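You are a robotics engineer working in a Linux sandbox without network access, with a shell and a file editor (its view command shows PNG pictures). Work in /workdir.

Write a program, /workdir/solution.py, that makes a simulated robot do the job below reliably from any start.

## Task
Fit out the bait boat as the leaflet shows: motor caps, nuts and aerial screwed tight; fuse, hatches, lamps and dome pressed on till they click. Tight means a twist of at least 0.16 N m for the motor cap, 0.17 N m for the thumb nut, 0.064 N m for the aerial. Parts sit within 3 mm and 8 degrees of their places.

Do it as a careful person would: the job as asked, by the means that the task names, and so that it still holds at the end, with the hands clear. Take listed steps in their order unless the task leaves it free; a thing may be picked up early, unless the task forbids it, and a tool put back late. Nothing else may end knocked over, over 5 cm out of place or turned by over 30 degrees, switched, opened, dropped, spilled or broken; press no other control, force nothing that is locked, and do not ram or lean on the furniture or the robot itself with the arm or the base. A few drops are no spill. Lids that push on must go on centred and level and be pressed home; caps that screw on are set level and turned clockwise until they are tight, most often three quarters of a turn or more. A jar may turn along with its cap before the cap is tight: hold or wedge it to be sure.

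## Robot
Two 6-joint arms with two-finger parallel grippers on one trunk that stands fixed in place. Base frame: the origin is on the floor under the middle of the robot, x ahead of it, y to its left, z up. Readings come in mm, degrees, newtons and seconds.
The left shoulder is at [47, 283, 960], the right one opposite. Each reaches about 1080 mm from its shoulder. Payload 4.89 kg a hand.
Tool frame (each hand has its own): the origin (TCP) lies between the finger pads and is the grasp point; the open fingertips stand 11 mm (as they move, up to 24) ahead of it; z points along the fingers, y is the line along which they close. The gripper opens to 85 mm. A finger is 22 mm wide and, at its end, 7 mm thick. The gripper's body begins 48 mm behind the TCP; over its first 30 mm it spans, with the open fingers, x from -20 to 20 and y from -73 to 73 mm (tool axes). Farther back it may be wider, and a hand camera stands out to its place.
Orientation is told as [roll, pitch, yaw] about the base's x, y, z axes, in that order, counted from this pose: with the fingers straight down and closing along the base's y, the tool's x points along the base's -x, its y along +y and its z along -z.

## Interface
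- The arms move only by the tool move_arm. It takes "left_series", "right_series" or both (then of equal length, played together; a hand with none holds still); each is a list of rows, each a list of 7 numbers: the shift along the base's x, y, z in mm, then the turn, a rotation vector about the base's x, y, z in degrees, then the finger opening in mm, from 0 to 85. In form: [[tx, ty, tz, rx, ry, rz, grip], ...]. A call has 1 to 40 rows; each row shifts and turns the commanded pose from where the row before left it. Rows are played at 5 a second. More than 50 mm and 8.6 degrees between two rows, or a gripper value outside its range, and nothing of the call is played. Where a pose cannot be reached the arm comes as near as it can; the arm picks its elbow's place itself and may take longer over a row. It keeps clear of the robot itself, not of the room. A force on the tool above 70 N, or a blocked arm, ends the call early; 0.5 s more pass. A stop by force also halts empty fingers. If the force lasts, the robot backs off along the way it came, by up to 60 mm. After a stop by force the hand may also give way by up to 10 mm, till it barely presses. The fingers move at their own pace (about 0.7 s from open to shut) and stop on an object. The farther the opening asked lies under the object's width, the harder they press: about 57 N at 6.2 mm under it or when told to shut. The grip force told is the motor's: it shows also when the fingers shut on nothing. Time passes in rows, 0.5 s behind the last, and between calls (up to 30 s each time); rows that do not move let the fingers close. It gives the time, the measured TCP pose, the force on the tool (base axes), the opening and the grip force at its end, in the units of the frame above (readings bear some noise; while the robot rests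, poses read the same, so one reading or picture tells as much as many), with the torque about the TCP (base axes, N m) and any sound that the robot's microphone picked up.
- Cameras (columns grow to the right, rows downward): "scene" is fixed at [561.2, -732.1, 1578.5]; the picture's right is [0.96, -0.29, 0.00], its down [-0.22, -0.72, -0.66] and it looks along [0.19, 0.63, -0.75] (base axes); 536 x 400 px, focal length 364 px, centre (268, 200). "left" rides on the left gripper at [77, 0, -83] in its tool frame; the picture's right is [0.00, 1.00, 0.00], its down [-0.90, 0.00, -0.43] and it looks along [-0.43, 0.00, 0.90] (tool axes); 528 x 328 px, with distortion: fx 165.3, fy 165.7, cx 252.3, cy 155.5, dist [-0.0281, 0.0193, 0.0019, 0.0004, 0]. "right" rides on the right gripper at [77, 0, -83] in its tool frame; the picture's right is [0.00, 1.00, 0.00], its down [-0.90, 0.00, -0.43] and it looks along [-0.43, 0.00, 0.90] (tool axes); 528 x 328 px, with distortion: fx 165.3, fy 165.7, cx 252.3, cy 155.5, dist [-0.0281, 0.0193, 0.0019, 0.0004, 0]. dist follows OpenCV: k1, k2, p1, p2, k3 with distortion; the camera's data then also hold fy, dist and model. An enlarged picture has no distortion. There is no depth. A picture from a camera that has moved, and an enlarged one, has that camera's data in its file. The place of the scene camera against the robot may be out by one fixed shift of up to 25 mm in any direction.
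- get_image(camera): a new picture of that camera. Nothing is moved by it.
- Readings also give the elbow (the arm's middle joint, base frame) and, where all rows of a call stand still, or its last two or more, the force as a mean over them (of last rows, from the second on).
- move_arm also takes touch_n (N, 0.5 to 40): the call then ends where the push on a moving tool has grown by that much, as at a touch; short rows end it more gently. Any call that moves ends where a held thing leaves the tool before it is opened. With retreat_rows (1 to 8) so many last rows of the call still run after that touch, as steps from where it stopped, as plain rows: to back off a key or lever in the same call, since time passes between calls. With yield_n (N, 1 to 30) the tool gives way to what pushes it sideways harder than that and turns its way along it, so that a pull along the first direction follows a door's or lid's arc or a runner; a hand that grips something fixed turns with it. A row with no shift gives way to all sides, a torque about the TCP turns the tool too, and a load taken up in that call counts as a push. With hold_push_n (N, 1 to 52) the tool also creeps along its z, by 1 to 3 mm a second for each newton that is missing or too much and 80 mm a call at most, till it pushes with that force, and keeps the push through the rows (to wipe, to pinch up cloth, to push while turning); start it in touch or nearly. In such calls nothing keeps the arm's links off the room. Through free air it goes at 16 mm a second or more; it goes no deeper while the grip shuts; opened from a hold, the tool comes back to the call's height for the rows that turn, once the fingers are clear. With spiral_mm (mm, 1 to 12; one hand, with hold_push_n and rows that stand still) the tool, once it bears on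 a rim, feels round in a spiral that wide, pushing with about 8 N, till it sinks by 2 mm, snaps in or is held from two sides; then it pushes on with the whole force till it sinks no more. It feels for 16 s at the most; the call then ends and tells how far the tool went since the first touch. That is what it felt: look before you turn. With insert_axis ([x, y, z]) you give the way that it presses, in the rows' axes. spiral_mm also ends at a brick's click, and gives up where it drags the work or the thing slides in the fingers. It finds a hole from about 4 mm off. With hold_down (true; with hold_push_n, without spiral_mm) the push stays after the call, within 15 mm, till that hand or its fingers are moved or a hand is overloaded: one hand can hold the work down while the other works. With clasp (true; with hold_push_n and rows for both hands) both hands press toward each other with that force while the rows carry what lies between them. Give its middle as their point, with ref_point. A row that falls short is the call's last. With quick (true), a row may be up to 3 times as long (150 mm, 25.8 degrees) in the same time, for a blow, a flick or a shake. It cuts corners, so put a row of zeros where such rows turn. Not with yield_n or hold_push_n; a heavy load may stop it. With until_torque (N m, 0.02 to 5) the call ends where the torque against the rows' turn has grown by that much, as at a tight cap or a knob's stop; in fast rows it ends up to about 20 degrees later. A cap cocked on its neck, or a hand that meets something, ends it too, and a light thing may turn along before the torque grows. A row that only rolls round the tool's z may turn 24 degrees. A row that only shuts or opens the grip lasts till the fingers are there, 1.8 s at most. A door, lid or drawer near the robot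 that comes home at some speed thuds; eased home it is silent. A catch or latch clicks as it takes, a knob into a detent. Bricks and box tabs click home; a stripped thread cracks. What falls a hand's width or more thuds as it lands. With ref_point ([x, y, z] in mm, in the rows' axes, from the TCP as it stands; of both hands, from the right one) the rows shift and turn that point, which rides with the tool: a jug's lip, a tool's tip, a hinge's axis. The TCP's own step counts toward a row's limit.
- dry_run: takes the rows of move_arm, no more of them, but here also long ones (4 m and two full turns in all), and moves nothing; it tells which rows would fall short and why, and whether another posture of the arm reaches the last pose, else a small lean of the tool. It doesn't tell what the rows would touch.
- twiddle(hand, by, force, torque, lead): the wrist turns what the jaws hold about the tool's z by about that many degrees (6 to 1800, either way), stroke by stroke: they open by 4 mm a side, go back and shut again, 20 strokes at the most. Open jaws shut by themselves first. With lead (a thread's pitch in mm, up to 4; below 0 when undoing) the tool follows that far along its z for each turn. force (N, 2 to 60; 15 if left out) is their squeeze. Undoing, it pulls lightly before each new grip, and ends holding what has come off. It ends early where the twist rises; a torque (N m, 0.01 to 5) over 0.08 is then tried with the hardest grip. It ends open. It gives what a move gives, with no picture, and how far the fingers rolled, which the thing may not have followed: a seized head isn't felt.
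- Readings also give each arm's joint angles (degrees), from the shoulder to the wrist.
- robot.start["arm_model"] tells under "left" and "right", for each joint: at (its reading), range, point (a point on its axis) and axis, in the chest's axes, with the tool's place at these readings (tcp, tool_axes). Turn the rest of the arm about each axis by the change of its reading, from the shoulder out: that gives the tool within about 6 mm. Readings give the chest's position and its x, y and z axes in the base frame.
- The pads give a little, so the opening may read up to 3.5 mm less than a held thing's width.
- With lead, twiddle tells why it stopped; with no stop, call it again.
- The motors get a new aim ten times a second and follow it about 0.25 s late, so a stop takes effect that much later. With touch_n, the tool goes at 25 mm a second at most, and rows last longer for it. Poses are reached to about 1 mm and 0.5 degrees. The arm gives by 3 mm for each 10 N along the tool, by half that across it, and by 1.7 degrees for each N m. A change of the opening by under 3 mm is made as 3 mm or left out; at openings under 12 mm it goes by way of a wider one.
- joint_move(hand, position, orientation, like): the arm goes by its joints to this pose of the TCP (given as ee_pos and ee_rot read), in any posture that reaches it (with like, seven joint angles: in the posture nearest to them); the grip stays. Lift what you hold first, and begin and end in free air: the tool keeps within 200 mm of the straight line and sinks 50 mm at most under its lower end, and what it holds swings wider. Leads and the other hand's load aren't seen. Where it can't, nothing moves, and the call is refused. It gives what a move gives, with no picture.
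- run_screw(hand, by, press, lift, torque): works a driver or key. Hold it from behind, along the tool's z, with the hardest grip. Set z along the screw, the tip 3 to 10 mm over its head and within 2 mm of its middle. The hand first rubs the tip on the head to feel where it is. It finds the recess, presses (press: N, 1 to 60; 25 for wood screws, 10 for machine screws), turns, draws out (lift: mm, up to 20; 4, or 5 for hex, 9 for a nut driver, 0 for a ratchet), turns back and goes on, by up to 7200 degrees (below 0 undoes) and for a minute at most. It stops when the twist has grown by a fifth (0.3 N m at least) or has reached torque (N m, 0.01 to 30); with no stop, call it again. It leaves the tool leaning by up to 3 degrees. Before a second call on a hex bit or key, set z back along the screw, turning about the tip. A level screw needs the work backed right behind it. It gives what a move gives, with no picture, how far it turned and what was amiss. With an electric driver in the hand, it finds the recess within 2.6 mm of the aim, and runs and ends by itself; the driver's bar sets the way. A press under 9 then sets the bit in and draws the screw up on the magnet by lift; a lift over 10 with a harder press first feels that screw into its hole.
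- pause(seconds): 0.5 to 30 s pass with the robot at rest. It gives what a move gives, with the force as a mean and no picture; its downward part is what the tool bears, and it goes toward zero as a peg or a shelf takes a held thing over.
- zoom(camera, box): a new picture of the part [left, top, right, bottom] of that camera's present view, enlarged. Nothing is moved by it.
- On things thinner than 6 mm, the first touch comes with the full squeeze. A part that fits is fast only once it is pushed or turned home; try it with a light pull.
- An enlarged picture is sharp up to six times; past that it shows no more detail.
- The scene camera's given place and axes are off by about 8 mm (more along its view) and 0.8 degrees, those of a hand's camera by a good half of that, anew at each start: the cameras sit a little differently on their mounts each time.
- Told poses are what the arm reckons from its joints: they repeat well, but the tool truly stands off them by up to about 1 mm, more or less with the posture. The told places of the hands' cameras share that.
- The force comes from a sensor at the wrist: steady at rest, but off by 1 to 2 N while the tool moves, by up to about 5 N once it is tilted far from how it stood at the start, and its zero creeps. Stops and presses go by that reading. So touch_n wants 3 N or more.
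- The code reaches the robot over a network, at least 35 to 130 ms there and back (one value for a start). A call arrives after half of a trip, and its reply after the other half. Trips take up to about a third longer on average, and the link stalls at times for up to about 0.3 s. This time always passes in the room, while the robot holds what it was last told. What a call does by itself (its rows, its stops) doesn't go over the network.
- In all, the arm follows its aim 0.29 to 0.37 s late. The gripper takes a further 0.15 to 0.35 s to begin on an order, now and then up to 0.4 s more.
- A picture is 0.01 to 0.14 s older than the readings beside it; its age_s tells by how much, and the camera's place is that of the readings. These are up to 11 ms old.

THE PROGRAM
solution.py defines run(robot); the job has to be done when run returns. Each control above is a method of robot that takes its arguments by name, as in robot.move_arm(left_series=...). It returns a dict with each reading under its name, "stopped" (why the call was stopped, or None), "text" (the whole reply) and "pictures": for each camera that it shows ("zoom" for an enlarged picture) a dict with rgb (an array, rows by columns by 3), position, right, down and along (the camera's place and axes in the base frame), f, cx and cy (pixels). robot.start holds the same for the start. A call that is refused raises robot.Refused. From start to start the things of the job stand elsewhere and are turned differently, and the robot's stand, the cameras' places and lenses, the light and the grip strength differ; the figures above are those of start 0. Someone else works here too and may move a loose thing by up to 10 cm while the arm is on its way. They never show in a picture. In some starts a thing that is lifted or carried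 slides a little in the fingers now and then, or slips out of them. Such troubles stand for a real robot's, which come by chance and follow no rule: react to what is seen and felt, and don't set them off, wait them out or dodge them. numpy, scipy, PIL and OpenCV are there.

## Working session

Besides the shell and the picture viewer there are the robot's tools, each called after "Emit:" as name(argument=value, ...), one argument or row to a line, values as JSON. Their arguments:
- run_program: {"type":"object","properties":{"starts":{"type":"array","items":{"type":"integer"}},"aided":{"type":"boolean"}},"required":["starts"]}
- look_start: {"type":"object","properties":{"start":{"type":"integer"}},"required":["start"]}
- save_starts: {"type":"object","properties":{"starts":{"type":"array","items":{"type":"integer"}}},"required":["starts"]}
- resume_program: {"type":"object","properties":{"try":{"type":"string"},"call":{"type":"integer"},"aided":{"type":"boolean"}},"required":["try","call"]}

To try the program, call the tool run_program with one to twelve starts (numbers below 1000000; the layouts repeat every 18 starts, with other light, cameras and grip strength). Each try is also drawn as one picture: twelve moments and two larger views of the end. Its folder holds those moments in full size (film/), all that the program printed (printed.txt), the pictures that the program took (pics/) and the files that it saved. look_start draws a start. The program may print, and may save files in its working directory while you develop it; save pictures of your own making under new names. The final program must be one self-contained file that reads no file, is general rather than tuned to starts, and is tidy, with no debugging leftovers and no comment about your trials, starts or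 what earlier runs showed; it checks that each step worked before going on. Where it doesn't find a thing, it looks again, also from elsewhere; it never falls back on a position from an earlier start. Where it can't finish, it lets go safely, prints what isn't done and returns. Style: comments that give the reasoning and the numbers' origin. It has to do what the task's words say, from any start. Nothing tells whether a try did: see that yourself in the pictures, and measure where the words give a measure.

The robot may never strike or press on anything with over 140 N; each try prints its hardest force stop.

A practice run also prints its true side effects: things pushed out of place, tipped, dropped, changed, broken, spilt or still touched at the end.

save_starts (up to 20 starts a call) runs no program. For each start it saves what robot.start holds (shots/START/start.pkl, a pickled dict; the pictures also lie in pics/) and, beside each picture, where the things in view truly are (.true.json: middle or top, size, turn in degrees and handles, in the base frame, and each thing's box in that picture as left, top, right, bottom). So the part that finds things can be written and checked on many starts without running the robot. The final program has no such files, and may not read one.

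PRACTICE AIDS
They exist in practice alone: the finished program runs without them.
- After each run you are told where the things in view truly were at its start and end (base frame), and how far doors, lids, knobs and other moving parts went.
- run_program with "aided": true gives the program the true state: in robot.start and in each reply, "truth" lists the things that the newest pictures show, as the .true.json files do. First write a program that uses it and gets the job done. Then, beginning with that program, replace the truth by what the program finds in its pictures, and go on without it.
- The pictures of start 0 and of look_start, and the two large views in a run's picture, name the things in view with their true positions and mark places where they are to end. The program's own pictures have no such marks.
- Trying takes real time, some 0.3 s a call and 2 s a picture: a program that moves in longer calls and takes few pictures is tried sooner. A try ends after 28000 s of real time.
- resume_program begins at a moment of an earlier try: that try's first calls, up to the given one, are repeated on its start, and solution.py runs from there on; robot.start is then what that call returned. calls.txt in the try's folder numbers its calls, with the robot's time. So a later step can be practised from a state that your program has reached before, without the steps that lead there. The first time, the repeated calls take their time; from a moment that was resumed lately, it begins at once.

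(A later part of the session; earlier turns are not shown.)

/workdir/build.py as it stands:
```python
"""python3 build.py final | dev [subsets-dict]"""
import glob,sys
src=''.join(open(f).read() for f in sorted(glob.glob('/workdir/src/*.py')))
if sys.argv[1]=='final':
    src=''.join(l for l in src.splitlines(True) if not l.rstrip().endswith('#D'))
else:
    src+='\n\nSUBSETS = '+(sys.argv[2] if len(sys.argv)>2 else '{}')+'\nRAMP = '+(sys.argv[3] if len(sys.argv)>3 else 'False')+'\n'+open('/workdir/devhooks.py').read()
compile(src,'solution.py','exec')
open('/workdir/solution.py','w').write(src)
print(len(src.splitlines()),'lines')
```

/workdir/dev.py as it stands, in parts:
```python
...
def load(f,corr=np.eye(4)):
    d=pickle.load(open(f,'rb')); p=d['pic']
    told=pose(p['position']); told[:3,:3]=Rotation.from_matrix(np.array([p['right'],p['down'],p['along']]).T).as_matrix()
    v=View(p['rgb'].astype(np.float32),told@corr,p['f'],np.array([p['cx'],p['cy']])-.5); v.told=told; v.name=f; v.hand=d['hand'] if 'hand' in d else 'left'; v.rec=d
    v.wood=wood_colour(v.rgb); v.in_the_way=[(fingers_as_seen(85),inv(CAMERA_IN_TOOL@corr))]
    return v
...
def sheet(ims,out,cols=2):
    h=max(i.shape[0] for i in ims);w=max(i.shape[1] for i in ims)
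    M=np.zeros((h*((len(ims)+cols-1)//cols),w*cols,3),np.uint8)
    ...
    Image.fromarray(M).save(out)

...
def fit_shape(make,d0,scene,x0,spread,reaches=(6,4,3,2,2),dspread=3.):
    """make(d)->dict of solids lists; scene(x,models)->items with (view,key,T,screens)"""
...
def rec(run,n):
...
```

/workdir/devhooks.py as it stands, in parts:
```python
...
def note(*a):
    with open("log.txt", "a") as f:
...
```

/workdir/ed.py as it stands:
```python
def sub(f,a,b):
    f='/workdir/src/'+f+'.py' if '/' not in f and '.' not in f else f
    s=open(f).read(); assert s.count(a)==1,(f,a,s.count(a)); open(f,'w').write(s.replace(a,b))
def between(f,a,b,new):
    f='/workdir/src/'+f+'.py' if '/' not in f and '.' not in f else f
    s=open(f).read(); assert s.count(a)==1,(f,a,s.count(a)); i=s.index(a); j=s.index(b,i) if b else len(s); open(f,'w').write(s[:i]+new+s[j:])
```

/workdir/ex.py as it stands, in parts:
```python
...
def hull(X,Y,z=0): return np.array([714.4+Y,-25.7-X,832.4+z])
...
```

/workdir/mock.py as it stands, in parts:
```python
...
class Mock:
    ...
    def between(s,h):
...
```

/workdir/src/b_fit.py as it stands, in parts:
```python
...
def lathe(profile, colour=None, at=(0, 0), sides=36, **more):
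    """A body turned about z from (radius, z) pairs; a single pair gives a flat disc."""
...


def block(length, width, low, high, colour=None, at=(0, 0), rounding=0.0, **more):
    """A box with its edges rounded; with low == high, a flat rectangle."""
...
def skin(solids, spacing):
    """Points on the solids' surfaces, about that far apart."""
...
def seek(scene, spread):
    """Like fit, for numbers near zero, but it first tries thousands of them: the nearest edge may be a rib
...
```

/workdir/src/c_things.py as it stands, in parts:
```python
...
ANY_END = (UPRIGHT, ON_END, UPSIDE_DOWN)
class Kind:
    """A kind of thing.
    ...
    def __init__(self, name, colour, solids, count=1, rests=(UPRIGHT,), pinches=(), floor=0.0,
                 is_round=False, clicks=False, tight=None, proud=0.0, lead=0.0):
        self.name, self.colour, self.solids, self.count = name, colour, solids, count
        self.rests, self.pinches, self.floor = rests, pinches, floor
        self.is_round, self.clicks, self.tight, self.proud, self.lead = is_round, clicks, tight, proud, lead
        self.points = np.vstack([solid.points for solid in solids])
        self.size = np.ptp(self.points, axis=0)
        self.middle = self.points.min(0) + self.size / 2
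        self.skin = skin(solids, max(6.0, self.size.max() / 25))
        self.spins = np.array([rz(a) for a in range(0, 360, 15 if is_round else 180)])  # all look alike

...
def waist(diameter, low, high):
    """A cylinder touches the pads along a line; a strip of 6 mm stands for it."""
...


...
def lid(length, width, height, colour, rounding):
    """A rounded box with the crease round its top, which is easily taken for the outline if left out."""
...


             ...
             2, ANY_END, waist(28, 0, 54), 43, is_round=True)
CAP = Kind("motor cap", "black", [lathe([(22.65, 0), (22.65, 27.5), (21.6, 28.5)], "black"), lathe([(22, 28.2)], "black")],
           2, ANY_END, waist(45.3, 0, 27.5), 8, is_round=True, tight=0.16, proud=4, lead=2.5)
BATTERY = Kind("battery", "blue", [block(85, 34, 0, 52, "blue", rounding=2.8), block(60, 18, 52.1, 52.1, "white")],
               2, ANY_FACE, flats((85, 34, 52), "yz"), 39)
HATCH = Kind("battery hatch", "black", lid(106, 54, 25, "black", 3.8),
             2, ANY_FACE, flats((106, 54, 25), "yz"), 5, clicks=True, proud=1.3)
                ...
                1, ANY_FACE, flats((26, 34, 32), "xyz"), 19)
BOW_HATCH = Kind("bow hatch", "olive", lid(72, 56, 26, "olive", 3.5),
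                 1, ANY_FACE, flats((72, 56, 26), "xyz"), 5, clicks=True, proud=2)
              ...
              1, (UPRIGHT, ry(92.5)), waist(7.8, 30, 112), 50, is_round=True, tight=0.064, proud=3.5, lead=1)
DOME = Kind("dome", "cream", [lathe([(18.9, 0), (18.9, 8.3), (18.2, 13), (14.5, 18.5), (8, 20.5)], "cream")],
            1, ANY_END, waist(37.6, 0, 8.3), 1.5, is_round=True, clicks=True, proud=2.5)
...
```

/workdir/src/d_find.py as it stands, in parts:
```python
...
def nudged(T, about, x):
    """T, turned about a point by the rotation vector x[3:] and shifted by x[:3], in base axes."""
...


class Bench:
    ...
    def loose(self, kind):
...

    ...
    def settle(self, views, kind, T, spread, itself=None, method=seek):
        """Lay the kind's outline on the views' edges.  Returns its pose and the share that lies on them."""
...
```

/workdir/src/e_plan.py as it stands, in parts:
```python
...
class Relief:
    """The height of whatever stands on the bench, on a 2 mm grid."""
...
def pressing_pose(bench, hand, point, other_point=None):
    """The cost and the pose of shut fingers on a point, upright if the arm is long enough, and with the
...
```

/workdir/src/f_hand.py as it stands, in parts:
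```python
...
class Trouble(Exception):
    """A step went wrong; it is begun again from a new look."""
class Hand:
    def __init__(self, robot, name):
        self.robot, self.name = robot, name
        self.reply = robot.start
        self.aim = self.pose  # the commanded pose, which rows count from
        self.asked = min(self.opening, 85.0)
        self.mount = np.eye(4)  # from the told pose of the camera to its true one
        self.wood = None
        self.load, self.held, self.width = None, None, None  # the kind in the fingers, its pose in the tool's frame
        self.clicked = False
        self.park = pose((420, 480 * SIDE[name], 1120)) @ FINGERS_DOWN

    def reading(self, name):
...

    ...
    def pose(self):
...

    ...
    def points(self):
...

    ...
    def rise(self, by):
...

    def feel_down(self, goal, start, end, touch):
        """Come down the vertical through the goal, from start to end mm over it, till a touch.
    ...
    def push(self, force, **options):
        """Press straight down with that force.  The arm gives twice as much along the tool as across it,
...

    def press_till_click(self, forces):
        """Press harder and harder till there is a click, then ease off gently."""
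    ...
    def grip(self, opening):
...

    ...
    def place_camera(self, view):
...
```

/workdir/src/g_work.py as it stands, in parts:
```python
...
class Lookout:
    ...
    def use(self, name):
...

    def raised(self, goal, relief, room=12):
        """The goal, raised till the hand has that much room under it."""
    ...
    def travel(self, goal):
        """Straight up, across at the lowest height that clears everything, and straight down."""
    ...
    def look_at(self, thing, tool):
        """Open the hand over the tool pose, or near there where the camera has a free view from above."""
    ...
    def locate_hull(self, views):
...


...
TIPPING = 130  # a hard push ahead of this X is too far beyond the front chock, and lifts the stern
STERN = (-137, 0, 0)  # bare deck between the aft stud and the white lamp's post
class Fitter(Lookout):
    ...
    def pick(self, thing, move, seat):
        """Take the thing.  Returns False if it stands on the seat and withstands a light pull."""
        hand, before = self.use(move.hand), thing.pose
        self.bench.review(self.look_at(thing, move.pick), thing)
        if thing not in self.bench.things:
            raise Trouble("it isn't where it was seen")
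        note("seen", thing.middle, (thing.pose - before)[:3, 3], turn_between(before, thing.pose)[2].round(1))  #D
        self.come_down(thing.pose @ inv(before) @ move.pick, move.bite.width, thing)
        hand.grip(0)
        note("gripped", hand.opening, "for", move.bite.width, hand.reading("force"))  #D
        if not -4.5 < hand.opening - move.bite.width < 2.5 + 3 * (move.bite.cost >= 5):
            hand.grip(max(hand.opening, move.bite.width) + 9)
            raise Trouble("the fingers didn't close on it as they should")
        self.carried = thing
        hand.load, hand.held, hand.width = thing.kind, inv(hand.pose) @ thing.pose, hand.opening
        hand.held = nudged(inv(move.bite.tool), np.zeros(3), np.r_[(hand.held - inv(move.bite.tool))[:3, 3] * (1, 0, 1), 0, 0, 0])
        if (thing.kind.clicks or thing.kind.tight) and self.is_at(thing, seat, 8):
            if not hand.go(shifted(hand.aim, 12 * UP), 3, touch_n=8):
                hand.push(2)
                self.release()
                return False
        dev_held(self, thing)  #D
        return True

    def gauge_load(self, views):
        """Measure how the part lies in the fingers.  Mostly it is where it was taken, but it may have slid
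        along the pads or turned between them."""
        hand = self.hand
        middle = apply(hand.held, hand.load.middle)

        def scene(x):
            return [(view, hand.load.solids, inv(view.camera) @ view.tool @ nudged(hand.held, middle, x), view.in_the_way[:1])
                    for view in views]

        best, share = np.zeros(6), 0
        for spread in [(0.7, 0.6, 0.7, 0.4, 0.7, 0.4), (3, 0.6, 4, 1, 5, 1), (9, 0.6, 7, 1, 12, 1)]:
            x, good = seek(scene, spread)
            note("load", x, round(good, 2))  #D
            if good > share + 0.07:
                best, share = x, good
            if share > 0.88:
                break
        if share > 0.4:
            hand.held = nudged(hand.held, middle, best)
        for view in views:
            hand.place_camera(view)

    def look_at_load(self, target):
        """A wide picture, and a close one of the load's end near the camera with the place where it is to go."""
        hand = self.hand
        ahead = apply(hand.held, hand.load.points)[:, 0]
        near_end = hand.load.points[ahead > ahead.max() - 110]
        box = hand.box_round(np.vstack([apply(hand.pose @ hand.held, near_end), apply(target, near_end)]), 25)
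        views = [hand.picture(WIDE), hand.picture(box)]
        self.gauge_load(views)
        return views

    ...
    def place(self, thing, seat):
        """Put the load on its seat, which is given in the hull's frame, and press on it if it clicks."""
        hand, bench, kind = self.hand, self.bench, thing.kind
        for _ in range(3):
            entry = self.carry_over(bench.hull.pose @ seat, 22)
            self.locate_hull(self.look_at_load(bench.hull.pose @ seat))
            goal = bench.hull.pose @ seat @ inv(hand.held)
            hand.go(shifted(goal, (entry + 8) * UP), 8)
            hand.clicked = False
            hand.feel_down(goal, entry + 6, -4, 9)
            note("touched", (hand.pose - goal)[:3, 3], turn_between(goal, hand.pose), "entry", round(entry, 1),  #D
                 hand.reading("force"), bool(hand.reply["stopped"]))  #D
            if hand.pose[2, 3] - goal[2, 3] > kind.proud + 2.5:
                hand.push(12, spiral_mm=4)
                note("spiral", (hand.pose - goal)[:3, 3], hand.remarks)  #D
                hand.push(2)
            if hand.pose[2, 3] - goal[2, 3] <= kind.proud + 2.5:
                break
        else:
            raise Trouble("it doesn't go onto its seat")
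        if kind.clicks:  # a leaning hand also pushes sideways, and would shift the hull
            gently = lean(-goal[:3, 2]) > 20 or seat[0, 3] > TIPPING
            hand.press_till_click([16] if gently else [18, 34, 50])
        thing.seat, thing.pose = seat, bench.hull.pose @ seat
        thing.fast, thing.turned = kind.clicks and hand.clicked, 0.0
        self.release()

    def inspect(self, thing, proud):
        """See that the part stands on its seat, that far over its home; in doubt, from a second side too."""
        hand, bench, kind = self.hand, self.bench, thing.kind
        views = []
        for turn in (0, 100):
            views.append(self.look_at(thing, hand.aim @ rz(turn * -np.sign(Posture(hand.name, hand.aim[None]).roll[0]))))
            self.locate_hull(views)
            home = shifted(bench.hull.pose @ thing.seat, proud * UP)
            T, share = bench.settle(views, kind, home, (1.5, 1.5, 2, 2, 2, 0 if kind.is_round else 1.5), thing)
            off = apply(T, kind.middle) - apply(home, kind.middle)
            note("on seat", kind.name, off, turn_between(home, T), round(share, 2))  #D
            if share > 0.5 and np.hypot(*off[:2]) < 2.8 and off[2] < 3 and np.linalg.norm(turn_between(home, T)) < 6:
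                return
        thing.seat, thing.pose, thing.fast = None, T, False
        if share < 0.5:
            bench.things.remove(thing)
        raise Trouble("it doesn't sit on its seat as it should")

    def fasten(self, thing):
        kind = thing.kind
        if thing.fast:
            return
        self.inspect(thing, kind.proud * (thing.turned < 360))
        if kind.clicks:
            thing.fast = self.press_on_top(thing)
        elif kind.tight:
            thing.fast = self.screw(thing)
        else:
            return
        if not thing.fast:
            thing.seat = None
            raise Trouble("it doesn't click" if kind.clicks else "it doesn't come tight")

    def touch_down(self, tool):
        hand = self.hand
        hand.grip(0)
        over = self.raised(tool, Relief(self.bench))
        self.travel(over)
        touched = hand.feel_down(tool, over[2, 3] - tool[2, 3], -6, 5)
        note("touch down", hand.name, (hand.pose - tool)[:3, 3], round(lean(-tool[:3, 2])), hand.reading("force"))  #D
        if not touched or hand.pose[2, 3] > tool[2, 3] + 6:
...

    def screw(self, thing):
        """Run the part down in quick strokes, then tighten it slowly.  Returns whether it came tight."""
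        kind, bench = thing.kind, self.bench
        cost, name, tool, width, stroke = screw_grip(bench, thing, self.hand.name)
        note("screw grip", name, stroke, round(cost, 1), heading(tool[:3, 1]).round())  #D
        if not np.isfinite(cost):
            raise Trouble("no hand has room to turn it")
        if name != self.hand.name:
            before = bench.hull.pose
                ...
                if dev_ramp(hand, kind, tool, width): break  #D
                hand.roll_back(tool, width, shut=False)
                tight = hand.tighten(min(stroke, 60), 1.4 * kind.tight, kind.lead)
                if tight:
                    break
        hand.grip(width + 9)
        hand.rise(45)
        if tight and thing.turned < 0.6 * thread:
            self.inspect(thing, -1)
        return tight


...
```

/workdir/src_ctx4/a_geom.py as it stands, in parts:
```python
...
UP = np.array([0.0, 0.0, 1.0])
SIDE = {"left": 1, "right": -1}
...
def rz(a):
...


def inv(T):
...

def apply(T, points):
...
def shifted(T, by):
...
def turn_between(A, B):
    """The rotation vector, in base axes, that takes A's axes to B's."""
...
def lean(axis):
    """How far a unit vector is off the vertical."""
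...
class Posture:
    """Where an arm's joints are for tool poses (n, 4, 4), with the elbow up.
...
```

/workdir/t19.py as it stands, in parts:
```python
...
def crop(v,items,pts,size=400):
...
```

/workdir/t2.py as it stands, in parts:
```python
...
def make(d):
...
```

View /workdir/v/a.png

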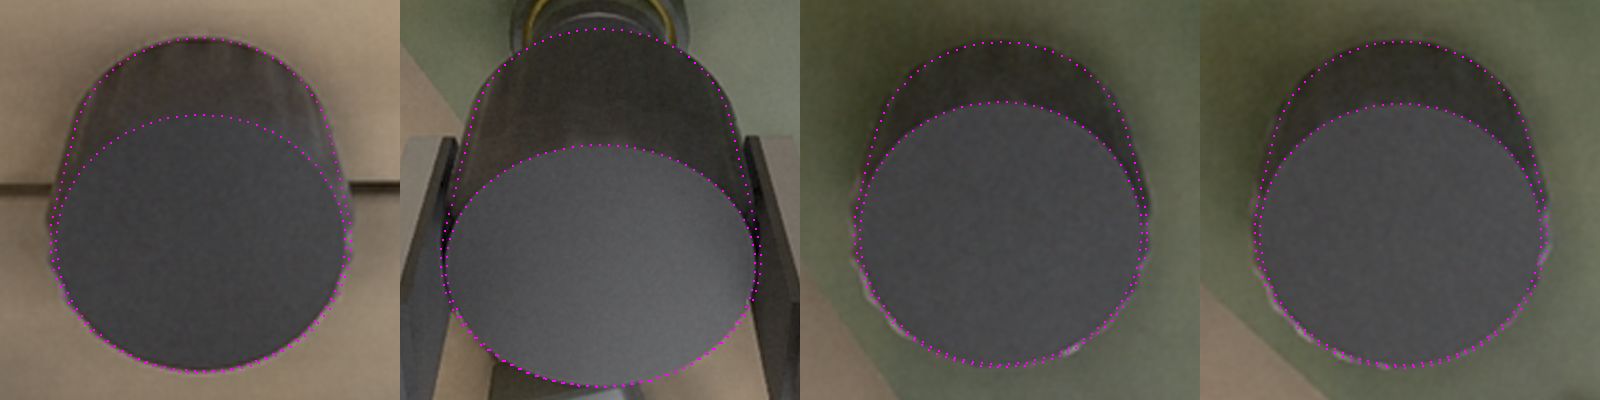

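```bash
cd /workdir && python3 - <<'EOF'
from ed import *
between('c_things','CAP = Kind(','BATTERY = Kind','''CAP = Kind("motor cap", "black",
           [lathe([(21.8, 0), (22.6, 3), (22.6, 25.5), (21.2, 29)], "black"), lathe([(21.1, 29.01)], "black")],
           2, ANY_END, waist(45.3, 0, 27), 8, is_round=True, tight=0.16, proud=4, lead=2.5)
''')
sub('f_hand','''        self.load, self.held, self.width = None, None, None  # the kind in the fingers, its pose in the tool's frame
''','''        self.load, self.width = None, None  # the kind in the fingers, and their opening
        self.taken, self.held = None, None  # its pose in the tool's frame as it was taken, and as last seen
''')
between('g_work','''        hand.load, hand.held, hand.width = thing.kind, inv(hand.pose)''','''        if (thing.kind.clicks or''','''        hand.load, hand.width = thing.kind, hand.opening
        # The pads square and centre it, but along them it stays where it lay.
        missed = (inv(hand.pose) @ thing.pose - inv(move.bite.tool))[:3, 3]
        hand.taken = hand.held = shifted(inv(move.bite.tool), missed * (1, 0, 1))
''')
between('g_work','    def gauge_load(self','    def look_at_load','''    def gauge_load(self, views):
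        """Measure how the part lies in the fingers.  Mostly it is where it was taken, but it may have slid
        along the pads or turned between them."""
        hand = self.hand
        middle = apply(hand.taken, hand.load.middle)

        def scene(x):
            held = nudged(hand.taken, middle, x)
            return [(view, hand.load.solids, inv(view.camera) @ view.tool @ held, view.in_the_way[:1]) for view in views]

        best, share = np.zeros(6), 0.35
        for spread in [(0.7, 0.6, 0.7, 0.4, 0.7, 0.4), (3, 0.6, 4, 1, 5, 1), (9, 0.6, 7, 1, 12, 1)]:
            x, good = seek(scene, spread)
            note("load", x, round(good, 2))  #D
            if good > share + 0.09:
                best, share = x, good
            if share > 0.82:
                break
        hand.held = nudged(hand.taken, middle, best)
        for view in views:
            hand.place_camera(view)

''')
sub('g_work','''            hand.feel_down(goal, entry + 6, -4, 9)
''','''            hand.feel_down(goal, entry + 6, -8, 9)
''')
sub('g_work','''            if hand.pose[2, 3] - goal[2, 3] <= kind.proud + 2.5:
                break''','''            if -6 < hand.pose[2, 3] - goal[2, 3] <= kind.proud + 2.5:
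                break''')
EOF
python3 t21.py; python3 build.py dev; timeout 550 python3 mock.py 20 slip=3 move=30 2>&1 | tail -20; grep -e TROUB -e "touch down" -e holding -e twiddle mockrun/log.txt | cut -c1-200
```

```text
motor cap [-0.37  0.45  0.62 -0.07 -0.09  0.13] 0.93 [714.88 -24.63 833.25] part [-0.29 -0.38  0.53 -0.86  0.67  0.01] 0.94 eye [-42.91 -69.74 220.84]
motor cap [ 0.    0.22  0.69 -0.14 -0.1   0.04] 0.95 [715.09 -24.64 833.32] part [-0.6  -0.46  0.46 -1.06  0.88 -0.02] 0.99 eye [-57.99 -60.32 218.36]
motor [-0.07 -0.11  0.68 -0.08 -0.11  0.07] 0.93 [714.53 -25.   833.31] part [-0.32 -0.13 -0.19  0.16  0.18 -0.01] 0.88 eye [-41.98 -71.77 240.37]
bow hatch [-0.71  0.51  0.37 -0.05 -0.04  0.1 ] 0.97 [714.29 -22.24 832.72] part [-0.85  0.11  2.09  0.09 -1.34 -0.15] 0.84 eye [-74.71   1.87 190.13]
battery hatch [-0.08  0.04  0.39  0.05 -0.19  0.05] 0.93 [714.81 -24.44 833.02] part [ 1.13 -1.54  3.04  0.41 -0.23  0.18] 0.92 eye [  0.83 -86.17 209.71]
thumb nut [ 0.27 -0.07 -0.37  0.01  0.07  0.01] 0.87 [765.29  24.67 832.2 ] part [ 0.    0.13 -0.19  0.2  -0.05  0.  ] 0.92 eye [  1.44 -72.07 179.12]
hopper [-0.06  0.04  0.19 -0.02 -0.08  0.01] 0.88 [714.34 -22.18 832.53] part [ 0.98 -1.73  0.4   0.39  0.42  0.41] 0.93 eye [  2.72  72.99 233.16]
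dome [ 0.98 -3.36 -0.13  0.04 -0.06 -1.16] 0.93 [768.22  23.63 832.45] part [ 0.07 -0.38  1.82 -0.06  0.07  0.02] 0.97 eye [ 50.31 -79.69 207.24]
1931 lines
moved motor cap
motor cap: the motor cap slipped out of the fingers
receiver: it doesn't sit on its seat as it should
receiver: it is nowhere to be seen
receiver: it is nowhere to be seen
receiver: it is nowhere to be seen
receiver: it is nowhere to be seen
receiver: it is nowhere to be seen
receiver: it is nowhere to be seen
receiver: it is nowhere to be seen
receiver: it is nowhere to be seen
receiver: it is nowhere to be seen
receiver: it is nowhere to be seen
receiver: it is nowhere to be seen
Stopped: the receiver could not be fitted.  Not fitted: receiver, bow hatch, hopper, handle, thumb nut, thumb nut, white lamp, green lamp, red lamp, aerial, dome.
sim 1204 real 97 pictures 173
 169.5 TROUBLE motor cap the motor cap slipped out of the fingers
 218.9 twiddle [781.9  85.1 863. ] [0. 0. 0.] [0. 0. 0.] []
 290.4 twiddle [649.8  85.3 863. ] [0. 0. 0.] [0. 0. 0.] []
 438.7 touch down left [ 0.02 -0.04 -0.16] 0 [0. 0. 0.]
 440.4 holding [715.9 112.1 857.1] [0. 0. 0.]
 443.5 touch down right [-0.05 -0.03  0.01] 0 [0. 0. 0.]
 484.2 TROUBLE receiver it doesn't sit on its seat as it should
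 594.1 TROUBLE receiver it is nowhere to be seen
 654.0 TROUBLE receiver it is nowhere to be seen
 714.5 TROUBLE receiver it is nowhere to be seen
 774.4 TROUBLE receiver it is nowhere to be seen
 834.9 TROUBLE receiver it is nowhere to be seen
 894.8 TROUBLE receiver it is nowhere to be seen
 955.3 TROUBLE receiver it is nowhere to be seen
1015.2 TROUBLE receiver it is nowhere to be seen
1075.7 TROUBLE receiver it is nowhere to be seen
1135.6 TROUBLE receiver it is nowhere to be seen
1196.1 TROUBLE receiver it is nowhere to be seen
```

```bash
cd /workdir && grep -B8 "doesn't sit" mockrun/log.txt | cut -c1-150; cat > t26.py <<'EOF'
__name__='x'
exec(open('t19.py').read())
def study(K,make,d0,cases):
    V=[rec(r,n) for r,n,_ in cases]; base=[]
    for v,(r,n,how) in zip(V,cases):
        if how=='held': base.append(v.tool@v.d['held'])
        elif how=='bench':
            t=min(v.bench.loose(K),key=lambda t:np.linalg.norm(t.middle-v.eye)); T,_=v.bench.settle([v],K,t.pose,(4,4,0,0,0,5),t); base.append(T)
        else:
            v.bench.locate_hull([v]); base.append(v.bench.hull.pose@pose(how))
    def scene(x,M): return [(v,'a',inv(v.camera)@nudged(T,apply(T,K.middle),np.r_[x[4*i:4*i+3],0,0,x[4*i+3]]),v.in_the_way[:1]) for i,(v,T) in enumerate(zip(V,base))]
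    d,x=fit_shape(lambda d:{'a':make(d)},d0,scene,np.zeros(4*len(V)),np.tile([1.5,1.5,.4,.5],len(V)),dspread=1.); print(x)
    return [crop(v,[(v,make(d),T,scr)],apply(T,K.points)) for v,_,T,scr in scene(x,None)]
def lidm(h): return lambda d:[block(d['l'],d['w'],0,h,rounding=d['r']),block(d['l']-2*d['i'],d['w']-2*d['i'],h-d['j'],h-d['j'])]
ims=study(HATCH,lidm(25),dict(l=106,w=54,r=3.5,i=1.1,j=1.1),[('012_start1',30,'bench'),('012_start1',33,(5.8,74,3.6))])
ims+=study(BOW_HATCH,lidm(26),dict(l=72,w=56,r=3.5,i=1.1,j=1.1),[('012_start2',22,'bench'),('012_start2',24,'held'),('012_start2',25,(165,0,0))])
ims+=study(DOME,lambda d:[lathe([(d['r'],0),(d['r'],8.3),(d['r2'],13),(d['r3'],18.5),(8,20.5)])],dict(r=18.9,r2=18.2,r3=14.5),[('012_start3',35,'bench'),('012_start3',37,'held'),('012_start3',38,(-165,-74,0))])
sheet(ims,'v/a.png',4)
EOF
python3 t26.py | grep -v hull
```

```text
 470.4 hull [715.89 -24.94 832.35] [ 0.08  0.11 -0.19 -0.02  0.02 -0.03] 0.85
 473.6 touched [ 0.03 -0.04 -2.94] [-0.  0. -0.] entry 15.9 [0. 0. 0.] True
 476.3    [v064]
 476.3 hull [715.8  -24.9  832.28] [-0.04 -0.08 -0.26 -0.03 -0.05  0.03] 0.92
 476.3 on seat receiver [ 4.59 -3.85  4.32] [1.11 2.02 0.19] 0.53
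 484.2    [v065]
 484.2 hull [715.79 -24.96 832.23] [ 0.06 -0.01 -0.31 -0.03 -0.06  0.  ] 0.87
 484.2 on seat receiver [-1.54  4.14  1.83] [-1.64 -0.4   0.1 ] 0.31
 484.2 TROUBLE receiver it doesn't sit on its seat as it should
share 0.9594037 med 0.21416904793117666
l=106.43(0.49), w=54.61(0.32), r=3.13(0.67), i=0.30(0.19), j=1.34(0.54)
[-0.46 -0.05 -0.11 -0.12  0.14  0.4   0.16  0.05]
share 0.8366219 med 0.3335583706584123
l=72.28(0.33), w=55.91(0.39), r=2.24(0.46), i=0.85(0.18), j=0.35(0.15)
[-0.91 -0.46  0.21 -0.04  0.13 -0.01 -0.34 -0.   -0.    0.11  0.02 -0.09]
share 0.9814868 med 0.14540345737807797
r=19.19(0.15), r2=18.53(0.16), r3=14.11(0.32)
[ 0.08  0.    0.   -0.    1.09  0.65 -0.   -0.   -0.33  0.27  0.02  0.  ]
```

View /workdir/v/a.png

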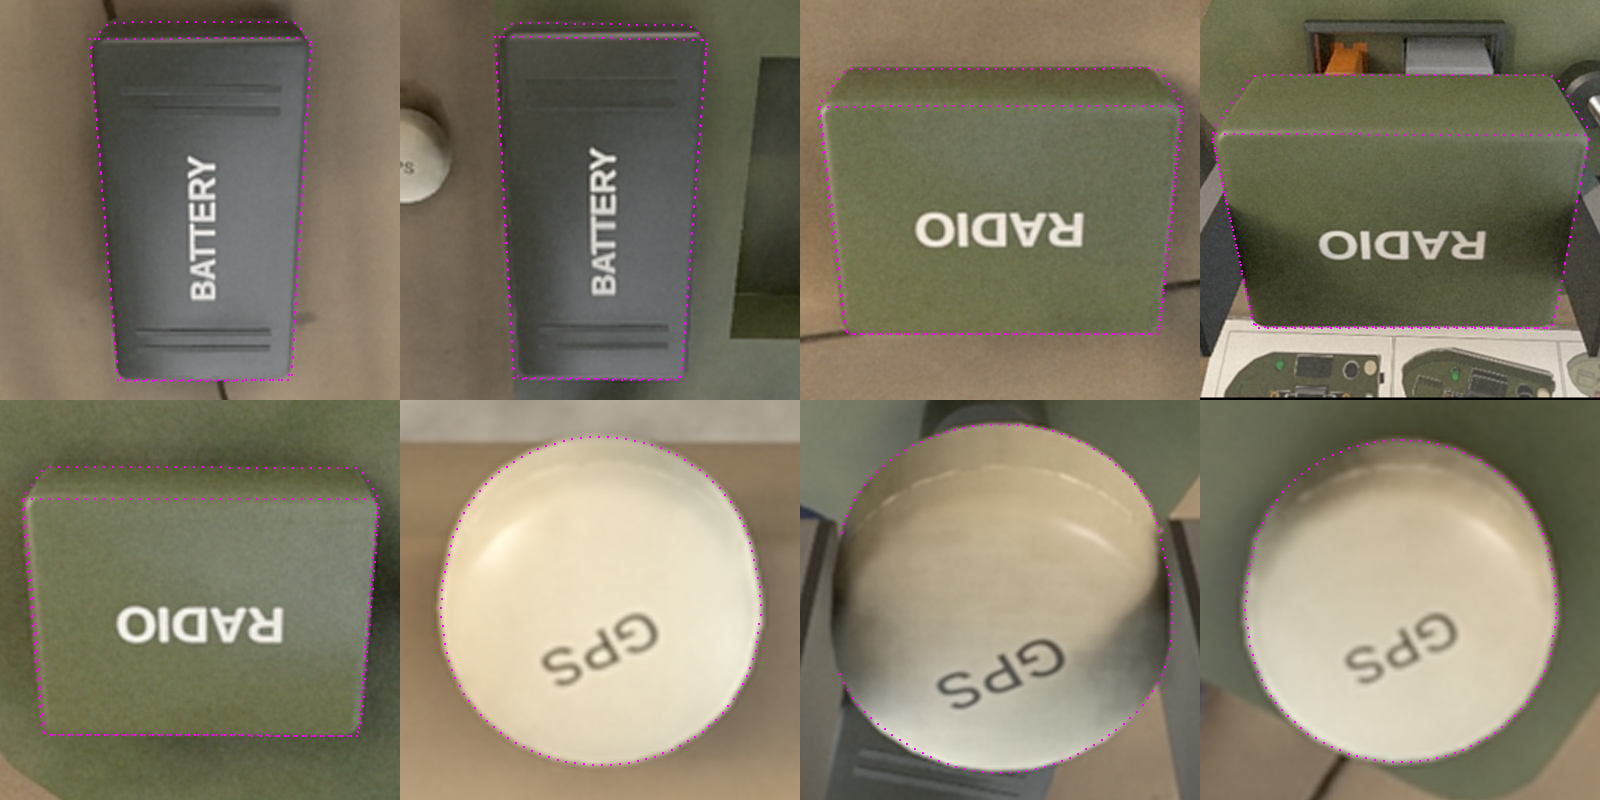

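```bash
cd /workdir && grep -B14 "doesn't sit" mockrun/log.txt | grep load | cut -c1-150; python3 - <<'EOF'
from ed import *
sub('c_things','lid(106, 54, 25, "black", 3.8)','lid(106.2, 54.3, 25, "black", 2.4)')
sub('c_things','lid(72, 56, 26, "olive", 3.5)','lid(72.1, 56, 26, "olive", 2.3)')
sub('c_things','(18.9, 0), (18.9, 8.3), (18.2, 13), (14.5, 18.5)','(19.1, 0), (19.1, 8.3), (18.5, 13), (14.2, 18.5)')
sub('c_things','''        self.skin = skin(solids''','''        self.top = np.array([self.size[0] / 2 if solids[0].hollow else 0, 0, self.points[:, 2].max()])  # to press on
        self.skin = skin(solids''')
between('g_work','    def inspect(self','    def screw(self','''    def inspect(self, thing, proud):
        """See that the part stands on its seat, that far over its home.  In doubt, look from a second side
        too, and at last feel for its top."""
        hand, bench, kind = self.hand, self.bench, thing.kind
        views = []
        for turn in (0, 100):
            roll = Posture(hand.name, hand.aim[None]).roll[0]
            views.append(self.look_at(thing, hand.aim @ rz(np.copysign(turn, roll))))
            self.locate_hull(views)
            home = shifted(bench.hull.pose @ thing.seat, proud * UP)
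            T, share = bench.settle(views, kind, home, (1.5, 1.5, 2, 2, 2, 0 if kind.is_round else 1.5), thing)
            off = apply(T, kind.middle) - apply(home, kind.middle)
            note("on seat", kind.name, off, turn_between(home, T), round(share, 2))  #D
            if share > 0.55 and np.hypot(*off[:2]) < 2.8 and off[2] < 2.5 and np.linalg.norm(turn_between(home, T)) < 6:
                return
        height = self.touch_down(self.best_press(apply(home, kind.top)))
        self.hand.rise(30)
        if abs(height) > 2.2:
            thing.seat, thing.pose, thing.fast = None, T, False
            if share < 0.55:
                bench.things.remove(thing)
            raise Trouble("it doesn't sit on its seat as it should")

    def fasten(self, thing):
        kind = thing.kind
        if thing.fast:
            return
        self.inspect(thing, max(kind.proud - kind.lead * thing.turned / 360, 0))
        if kind.clicks:
            thing.fast = self.press_on_top(thing)
        elif kind.tight:
            thing.fast = self.screw(thing)
        else:
            return
        if not thing.fast:
            thing.seat = None
            raise Trouble("it doesn't click" if kind.clicks else "it doesn't come tight")

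    def best_press(self, point):
        """Take the hand that reaches the point best.  Returns its pose with the shut fingers on the point."""
        choices = {name: pressing_pose(self.bench, name, point) for name in SIDE}
        hand = self.use(min(SIDE, key=lambda name: choices[name][0] + (name != self.hand.name)))
        return choices[hand.name][1]

    def touch_down(self, tool):
        """Come down with shut fingers.  Returns how far over the tool pose they touched."""
        hand = self.hand
        hand.grip(0)
        over = self.raised(tool, Relief(self.bench), 20)
        self.travel(over)
        hand.feel_down(tool, over[2, 3] - tool[2, 3], -8, 5)
        note("touch down", hand.name, (hand.pose - tool)[:3, 3], round(lean(-tool[:3, 2])), hand.reading("force"))  #D
        return hand.pose[2, 3] - tool[2, 3]

    def press_at(self, tool):
        hand = self.hand
        hand.clicked = False
        if abs(self.touch_down(tool)) < 6:
            hand.press_till_click([20, 32, 44, 52, 52])
        hand.rise(30)
        return hand.clicked

    def press_on_top(self, thing):
        """Press the part home with shut fingers; at the bow, the other hand holds the stern down meanwhile.
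        Returns whether it clicked."""
        bench = self.bench
        top, stern = apply(thing.pose, thing.kind.top) + thing.kind.proud * UP, apply(bench.hull.pose, STERN)
        if thing.seat[0, 3] < TIPPING:
            return self.press_at(self.best_press(top))
        holder, presser = (self.hands[name] for name in sorted(SIDE, key=lambda name: SIDE[name] * (top - stern)[1]))
        press = pressing_pose(bench, presser.name, top, stern)[1]
        if self.hand is presser:
            self.travel(self.raised(press, Relief(bench), 40))
        try:
            self.hand = holder
            if abs(self.touch_down(pressing_pose(bench, holder.name, stern, top)[1])) < 6:
                holder.push(30, hold_down=True)
            note("holding", holder.pose[:3, 3], holder.reading("force"))  #D
            self.hand = presser
            return self.press_at(press)
        finally:
            self.hand = holder
            if holder.reading("force")[2] > 10:
                holder.push(2)
            holder.rise(30)
            self.use(presser.name)

''')
sub('g_work','self.inspect(thing, -1)','self.inspect(thing, -0.5)')
EOF
python3 t21.py | cut -c1-150; python3 build.py dev; timeout 550 python3 mock.py 20 2>&1 | tail -20; grep -e TROUB -e "touch down" -e holding -e twiddle mockrun/log.txt | cut -c1-200
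```

```text
 470.4 load [ 0.15  0.01  0.04 -0.01 -0.01  0.01] 0.32
 470.4 load [-2.97  0.96  3.11  0.5  -1.34  0.46] 0.5
 470.4 load [14.31  0.29  8.23  0.15 -1.7  -0.17] 0.53
motor cap [-0.37  0.45  0.62 -0.07 -0.09  0.13] 0.93 [714.88 -24.63 833.25] part [-0.29 -0.38  0.53 -0.86  0.67  0.01] 0.94 eye [-42.91 -69.74 220.84]
motor cap [ 0.    0.22  0.69 -0.14 -0.1   0.04] 0.95 [715.09 -24.64 833.32] part [-0.6  -0.46  0.46 -1.06  0.88 -0.02] 0.99 eye [-57.99 -60.32 218.36]
motor [-0.07 -0.11  0.68 -0.08 -0.11  0.07] 0.93 [714.53 -25.   833.31] part [-0.32 -0.13 -0.19  0.16  0.18 -0.01] 0.88 eye [-41.98 -71.77 240.37]
bow hatch [-0.71  0.51  0.37 -0.05 -0.04  0.1 ] 0.97 [714.29 -22.24 832.72] part [-0.41  0.11  0.56 -0.07 -0.94 -0.16] 0.81 eye [-74.71   1.87 190.13]
battery hatch [-0.08  0.04  0.39  0.05 -0.19  0.05] 0.93 [714.81 -24.44 833.02] part [ 1.18 -1.05  1.55  0.01 -0.26  0.14] 0.94 eye [  0.83 -86.17 209
thumb nut [ 0.27 -0.07 -0.37  0.01  0.07  0.01] 0.87 [765.29  24.67 832.2 ] part [ 0.    0.13 -0.19  0.2  -0.05  0.  ] 0.92 eye [  1.44 -72.07 179.12]
hopper [-0.06  0.04  0.19 -0.02 -0.08  0.01] 0.88 [714.34 -22.18 832.53] part [ 0.98 -1.73  0.4   0.39  0.42  0.41] 0.93 eye [  2.72  72.99 233.16]
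dome [ 0.98 -3.36 -0.13  0.04 -0.06 -1.16] 0.93 [768.22  23.63 832.45] part [-0.19  0.06  0.49 -0.02  0.07  0.01] 0.97 eye [ 50.31 -79.69 207.24]
1944 lines
aerial: it doesn't come tight
aerial: it doesn't come tight
aerial: it doesn't come tight
aerial: it doesn't come tight
aerial: it doesn't come tight
aerial: it doesn't come tight
aerial: it doesn't come tight
aerial: it doesn't come tight
aerial: it doesn't come tight
aerial: it doesn't come tight
aerial: it doesn't come tight
aerial: it doesn't come tight
Stopped: the aerial could not be fitted.  Not fitted: aerial, dome.
sim 2032 real 86 pictures 146
 203.3 twiddle [782.   85.1 863.1] [0. 0. 0.] [0. 0. 0.] []
 260.6 twiddle [649.9  85.3 863.1] [0. 0. 0.] [0. 0. 0.] []
 403.7 touch down left [-0.04 -0.03 -0.18] 0 [0. 0. 0.]
 405.4 holding [715.7 112.1 857.1] [0. 0. 0.]
 408.9 touch down right [ 0.03 -0.02  0.05] 0 [0. 0. 0.]
 450.5 touch down right [0.04 0.01 0.48] 0 [0. 0. 0.]
 484.4 touch down left [-0.02 -0.06  0.22] 0 [0. 0. 0.]
 486.1 holding [715.9 112.  857.1] [0. 0. 0.]
 489.6 touch down right [ 0.04 -0.07  0.57] 0 [0. 0. 0.]
 602.9 twiddle [715.9  77.3 879.4] [0. 0. 0.] [0. 0. 0.] []
 669.5 twiddle [ 715.7 -127.   879.2] [0. 0. 0.] [0. 0. 0.] []
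 728.4 touch down left [0.   0.01 0.07] 0 [0. 0. 0.]
 773.8 touch down right [-0.03 -0.08  0.16] 0 [0. 0. 0.]
 814.5 touch down right [-0.02  0.05  0.34] 0 [0. 0. 0.]
 930.9 TROUBLE aerial it doesn't come tight
1030.4 TROUBLE aerial it doesn't come tight
1129.9 TROUBLE aerial it doesn't come tight
1229.4 TROUBLE aerial it doesn't come tight
1328.9 TROUBLE aerial it doesn't come tight
1428.4 TROUBLE aerial it doesn't come tight
1527.9 TROUBLE aerial it doesn't come tight
1627.4 TROUBLE aerial it doesn't come tight
1726.9 TROUBLE aerial it doesn't come tight
1826.4 TROUBLE aerial it doesn't come tight
1925.9 TROUBLE aerial it doesn't come tight
2025.4 TROUBLE aerial it doesn't come tight
```

```bash
cd /workdir && python3 - <<'EOF'
from ed import *
sub('g_work','''        best, share = np.zeros(6), 0.35
''','''        best, share = None, -1
''')
sub('g_work','''                best, share = x, good
            if share > 0.82:''','''                best, share = x, max(good, 0.5)
            if share > 0.82:''')
EOF
python3 build.py dev "{543.6:[0,2,1,3,4,6],544.2:[8,9,10,11,15],507.8:[12,13,19],527.3:[16,17,18,19]}" True
```

```text
1944 lines
```

Emit:
run_program(
  starts=[1,2,3,4],
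  aided=true,
)

```text
start 1: the program ran to its end; ended at 459 s after 194 calls; force stops 0; side effects: none; picture: runs/013_start1/film.png
truly, at the start (base frame, mm): drive motor middle [721.0, 270.0, 767.0], turned -104.0 degrees; battery pack middle [649.0, 253.0, 766.0], turned -93.0 degrees; drive motor middle [531.0, 382.0, 767.0], turned 22.0 degrees; battery pack middle [746.0, 425.0, 766.0], turned -7.0 degrees; receiver middle [729.0, -510.0, 756.0], turned 142.0 degrees; bait hopper middle [531.0, -231.0, 768.0], turned 90.0 degrees; carry handle middle [503.0, 40.0, 777.0], turned -89.0 degrees; motor cap middle [539.0, 260.0, 754.0], turned -109.0 degrees; battery hatch middle [904.0, 288.0, 752.0], turned -103.0 degrees; thumb nut middle [946.0, -285.0, 745.0], turned 78.0 degrees; motor cap middle [608.0, 355.0, 754.0], turned 16.0 degrees; battery hatch middle [830.0, -342.0, 752.0], turned -120.0 degrees; thumb nut middle [559.0, 35.0, 745.0], turned 65.0 degrees; fuse middle [497.0, -342.0, 744.0], turned -8.0 degrees; bow hatch middle [719.0, -410.0, 753.0], turned -90.0 degrees; red lamp middle [565.0, -114.0, 751.0], turned 99.0 degrees
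truly, at the end (base frame, mm): drive motor middle [651.0, 86.0, 829.0], turned 118.0 degrees; battery pack middle [649.0, 253.0, 766.0], turned -93.0 degrees; drive motor middle [782.0, 84.0, 829.0], turned 81.0 degrees; battery pack middle [787.0, -26.0, 826.0], turned 89.0 degrees; receiver middle [729.0, -510.0, 756.0], turned 142.0 degrees; bait hopper middle [531.0, -231.0, 768.0], turned 90.0 degrees; carry handle middle [503.0, 40.0, 777.0], turned -89.0 degrees; motor cap middle [650.0, 87.0, 847.0], turned -55.0 degrees; battery hatch middle [787.0, -26.0, 845.0], turned -91.0 degrees; thumb nut middle [946.0, -285.0, 745.0], turned 78.0 degrees; motor cap middle [782.0, 84.0, 847.0], turned -102.0 degrees; battery hatch middle [830.0, -342.0, 752.0], turned -120.0 degrees; thumb nut middle [559.0, 35.0, 745.0], turned 65.0 degrees; fuse middle [497.0, -342.0, 744.0], turned -8.0 degrees; bow hatch middle [719.0, -410.0, 753.0], turned -90.0 degrees; red lamp middle [565.0, -114.0, 751.0], turned 99.0 degrees
motor cap: it doesn't come tight

start 2: the program ran to its end; ended at 429 s after 173 calls; force stops 0; side effects: none; picture: runs/013_start2/film.png
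truly, at the start (base frame, mm): drive motor middle [683.0, 476.0, 767.0], turned 72.0 degrees; battery pack middle [591.0, 288.0, 766.0], turned -111.0 degrees; drive motor middle [970.0, 232.0, 767.0], turned 113.0 degrees; battery pack middle [891.0, 168.0, 766.0], turned -66.0 degrees; receiver middle [692.0, -393.0, 756.0], turned 125.0 degrees; bait hopper middle [534.0, -263.0, 768.0], turned -114.0 degrees; carry handle middle [519.0, 14.0, 777.0], turned 91.0 degrees; motor cap middle [541.0, 192.0, 754.0], turned 156.0 degrees; battery hatch middle [844.0, 364.0, 752.0], turned 157.0 degrees; thumb nut middle [635.0, -248.0, 745.0], turned -55.0 degrees; motor cap middle [565.0, 450.0, 754.0], turned -101.0 degrees; battery hatch middle [793.0, -344.0, 752.0], turned 21.0 degrees; thumb nut middle [649.0, -311.0, 745.0], turned -86.0 degrees; fuse middle [601.0, -535.0, 744.0], turned 30.0 degrees; bow hatch middle [877.0, -218.0, 753.0], turned -100.0 degrees; red lamp middle [844.0, -423.0, 751.0], turned -23.0 degrees
truly, at the end (base frame, mm): drive motor middle [683.0, 476.0, 767.0], turned 72.0 degrees; battery pack middle [591.0, 288.0, 766.0], turned -111.0 degrees; drive motor middle [970.0, 232.0, 767.0], turned 113.0 degrees; battery pack middle [891.0, 168.0, 766.0], turned -66.0 degrees; receiver middle [717.0, -183.0, 836.0], turned 91.0 degrees; bait hopper middle [715.0, -31.0, 826.0], turned 89.0 degrees; carry handle middle [519.0, 14.0, 777.0], turned 91.0 degrees; motor cap middle [541.0, 192.0, 754.0], turned 156.0 degrees; battery hatch middle [844.0, 364.0, 752.0], turned 157.0 degrees; thumb nut middle [635.0, -248.0, 745.0], turned -55.0 degrees; motor cap middle [565.0, 450.0, 754.0], turned -101.0 degrees; battery hatch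 middle [793.0, -344.0, 752.0], turned 21.0 degrees; thumb nut middle [649.0, -311.0, 745.0], turned -86.0 degrees; fuse middle [718.0, -216.0, 836.0], turned 91.0 degrees; bow hatch middle [717.0, -197.0, 845.0], turned -89.0 degrees; red lamp middle [844.0, -423.0, 751.0], turned -23.0 degrees

start 3: the program ran to its end; ended at 498 s after 230 calls; force stops 0; side effects: none; picture: runs/013_start3/film.png
truly, at the start (base frame, mm): drive motor middle [844.0, 305.0, 767.0], turned 141.0 degrees; battery pack middle [1018.0, 231.0, 766.0], turned 165.0 degrees; drive motor middle [947.0, 69.0, 767.0], turned 29.0 degrees; battery pack middle [731.0, 281.0, 766.0], turned -169.0 degrees; receiver middle [714.0, -289.0, 756.0], turned -128.0 degrees; bait hopper middle [583.0, -191.0, 768.0], turned -76.0 degrees; carry handle middle [586.0, 17.0, 777.0], turned -94.0 degrees; motor cap middle [660.0, 536.0, 754.0], turned -114.0 degrees; battery hatch middle [627.0, 345.0, 752.0], turned 106.0 degrees; thumb nut middle [531.0, 21.0, 745.0], turned 3.0 degrees; motor cap middle [544.0, 408.0, 754.0], turned -15.0 degrees; battery hatch middle [829.0, -419.0, 752.0], turned 93.0 degrees; thumb nut middle [662.0, -204.0, 745.0], turned -143.0 degrees; fuse middle [557.0, -325.0, 744.0], turned -69.0 degrees; bow hatch middle [724.0, -380.0, 753.0], turned 102.0 degrees; red lamp middle [766.0, -527.0, 751.0], turned 80.0 degrees
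truly, at the end (base frame, mm): drive motor middle [844.0, 305.0, 767.0], turned 141.0 degrees; battery pack middle [1018.0, 231.0, 766.0], turned 165.0 degrees; drive motor middle [947.0, 69.0, 767.0], turned 29.0 degrees; battery pack middle [731.0, 281.0, 766.0], turned -169.0 degrees; receiver middle [714.0, -289.0, 756.0], turned -128.0 degrees; bait hopper middle [583.0, -191.0, 768.0], turned -76.0 degrees; carry handle middle [764.0, 38.0, 881.0], turned 90.0 degrees; motor cap middle [660.0, 536.0, 754.0], turned -114.0 degrees; battery hatch middle [627.0, 345.0, 752.0], turned 106.0 degrees; thumb nut middle [531.0, 21.0, 745.0], turned 3.0 degrees; motor cap middle [544.0, 408.0, 754.0], turned -15.0 degrees; battery hatch middle [829.0, -419.0, 752.0], turned 93.0 degrees; thumb nut middle [764.0, 139.0, 857.0], turned -87.0 degrees; fuse middle [557.0, -325.0, 744.0], turned -69.0 degrees; bow hatch middle [724.0, -380.0, 753.0], turned 102.0 degrees; red lamp middle [766.0, -527.0, 751.0], turned 80.0 degrees
thumb nut: it doesn't come tight

start 4: the program ran to its end; ended at 462 s after 212 calls; force stops 0; side effects: none; picture: runs/013_start4/film.png
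truly, at the start (base frame, mm): drive motor middle [906.0, 259.0, 767.0], turned -157.0 degrees; battery pack middle [647.0, 576.0, 766.0], turned 53.0 degrees; drive motor middle [761.0, 372.0, 767.0], turned 124.0 degrees; battery pack middle [701.0, 482.0, 766.0], turned -3.0 degrees; receiver middle [926.0, -44.0, 756.0], turned 172.0 degrees; bait hopper middle [587.0, 16.0, 768.0], turned -95.0 degrees; carry handle middle [616.0, 222.0, 777.0], turned 90.0 degrees; motor cap middle [777.0, 613.0, 754.0], turned 75.0 degrees; battery hatch middle [834.0, 459.0, 752.0], turned -90.0 degrees; thumb nut middle [833.0, -235.0, 745.0], turned -72.0 degrees; motor cap middle [617.0, 392.0, 754.0], turned 33.0 degrees; battery hatch middle [928.0, -287.0, 752.0], turned 123.0 degrees; thumb nut middle [571.0, -269.0, 745.0], turned -109.0 degrees; fuse middle [583.0, -148.0, 744.0], turned -125.0 degrees; bow hatch middle [758.0, -377.0, 753.0], turned 35.0 degrees; red lamp middle [638.0, -210.0, 751.0], turned -174.0 degrees
truly, at the end (base frame, mm): drive motor middle [906.0, 259.0, 767.0], turned -157.0 degrees; battery pack middle [647.0, 576.0, 766.0], turned 53.0 degrees; drive motor middle [761.0, 372.0, 767.0], turned 124.0 degrees; battery pack middle [701.0, 482.0, 766.0], turned -3.0 degrees; receiver middle [926.0, -44.0, 756.0], turned 172.0 degrees; bait hopper middle [587.0, 16.0, 768.0], turned -95.0 degrees; carry handle middle [616.0, 222.0, 777.0], turned 90.0 degrees; motor cap middle [777.0, 613.0, 754.0], turned 75.0 degrees; battery hatch middle [834.0, 459.0, 752.0], turned -90.0 degrees; thumb nut middle [833.0, -235.0, 745.0], turned -72.0 degrees; motor cap middle [617.0, 392.0, 754.0], turned 33.0 degrees; battery hatch middle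 [928.0, -287.0, 752.0], turned 123.0 degrees; thumb nut middle [571.0, -269.0, 745.0], turned -109.0 degrees; fuse middle [583.0, -148.0, 744.0], turned -125.0 degrees; bow hatch middle [758.0, -377.0, 753.0], turned 35.0 degrees; red lamp middle [836.0, 35.0, 847.0], turned 134.0 degrees
aerial: it doesn't come tight
```

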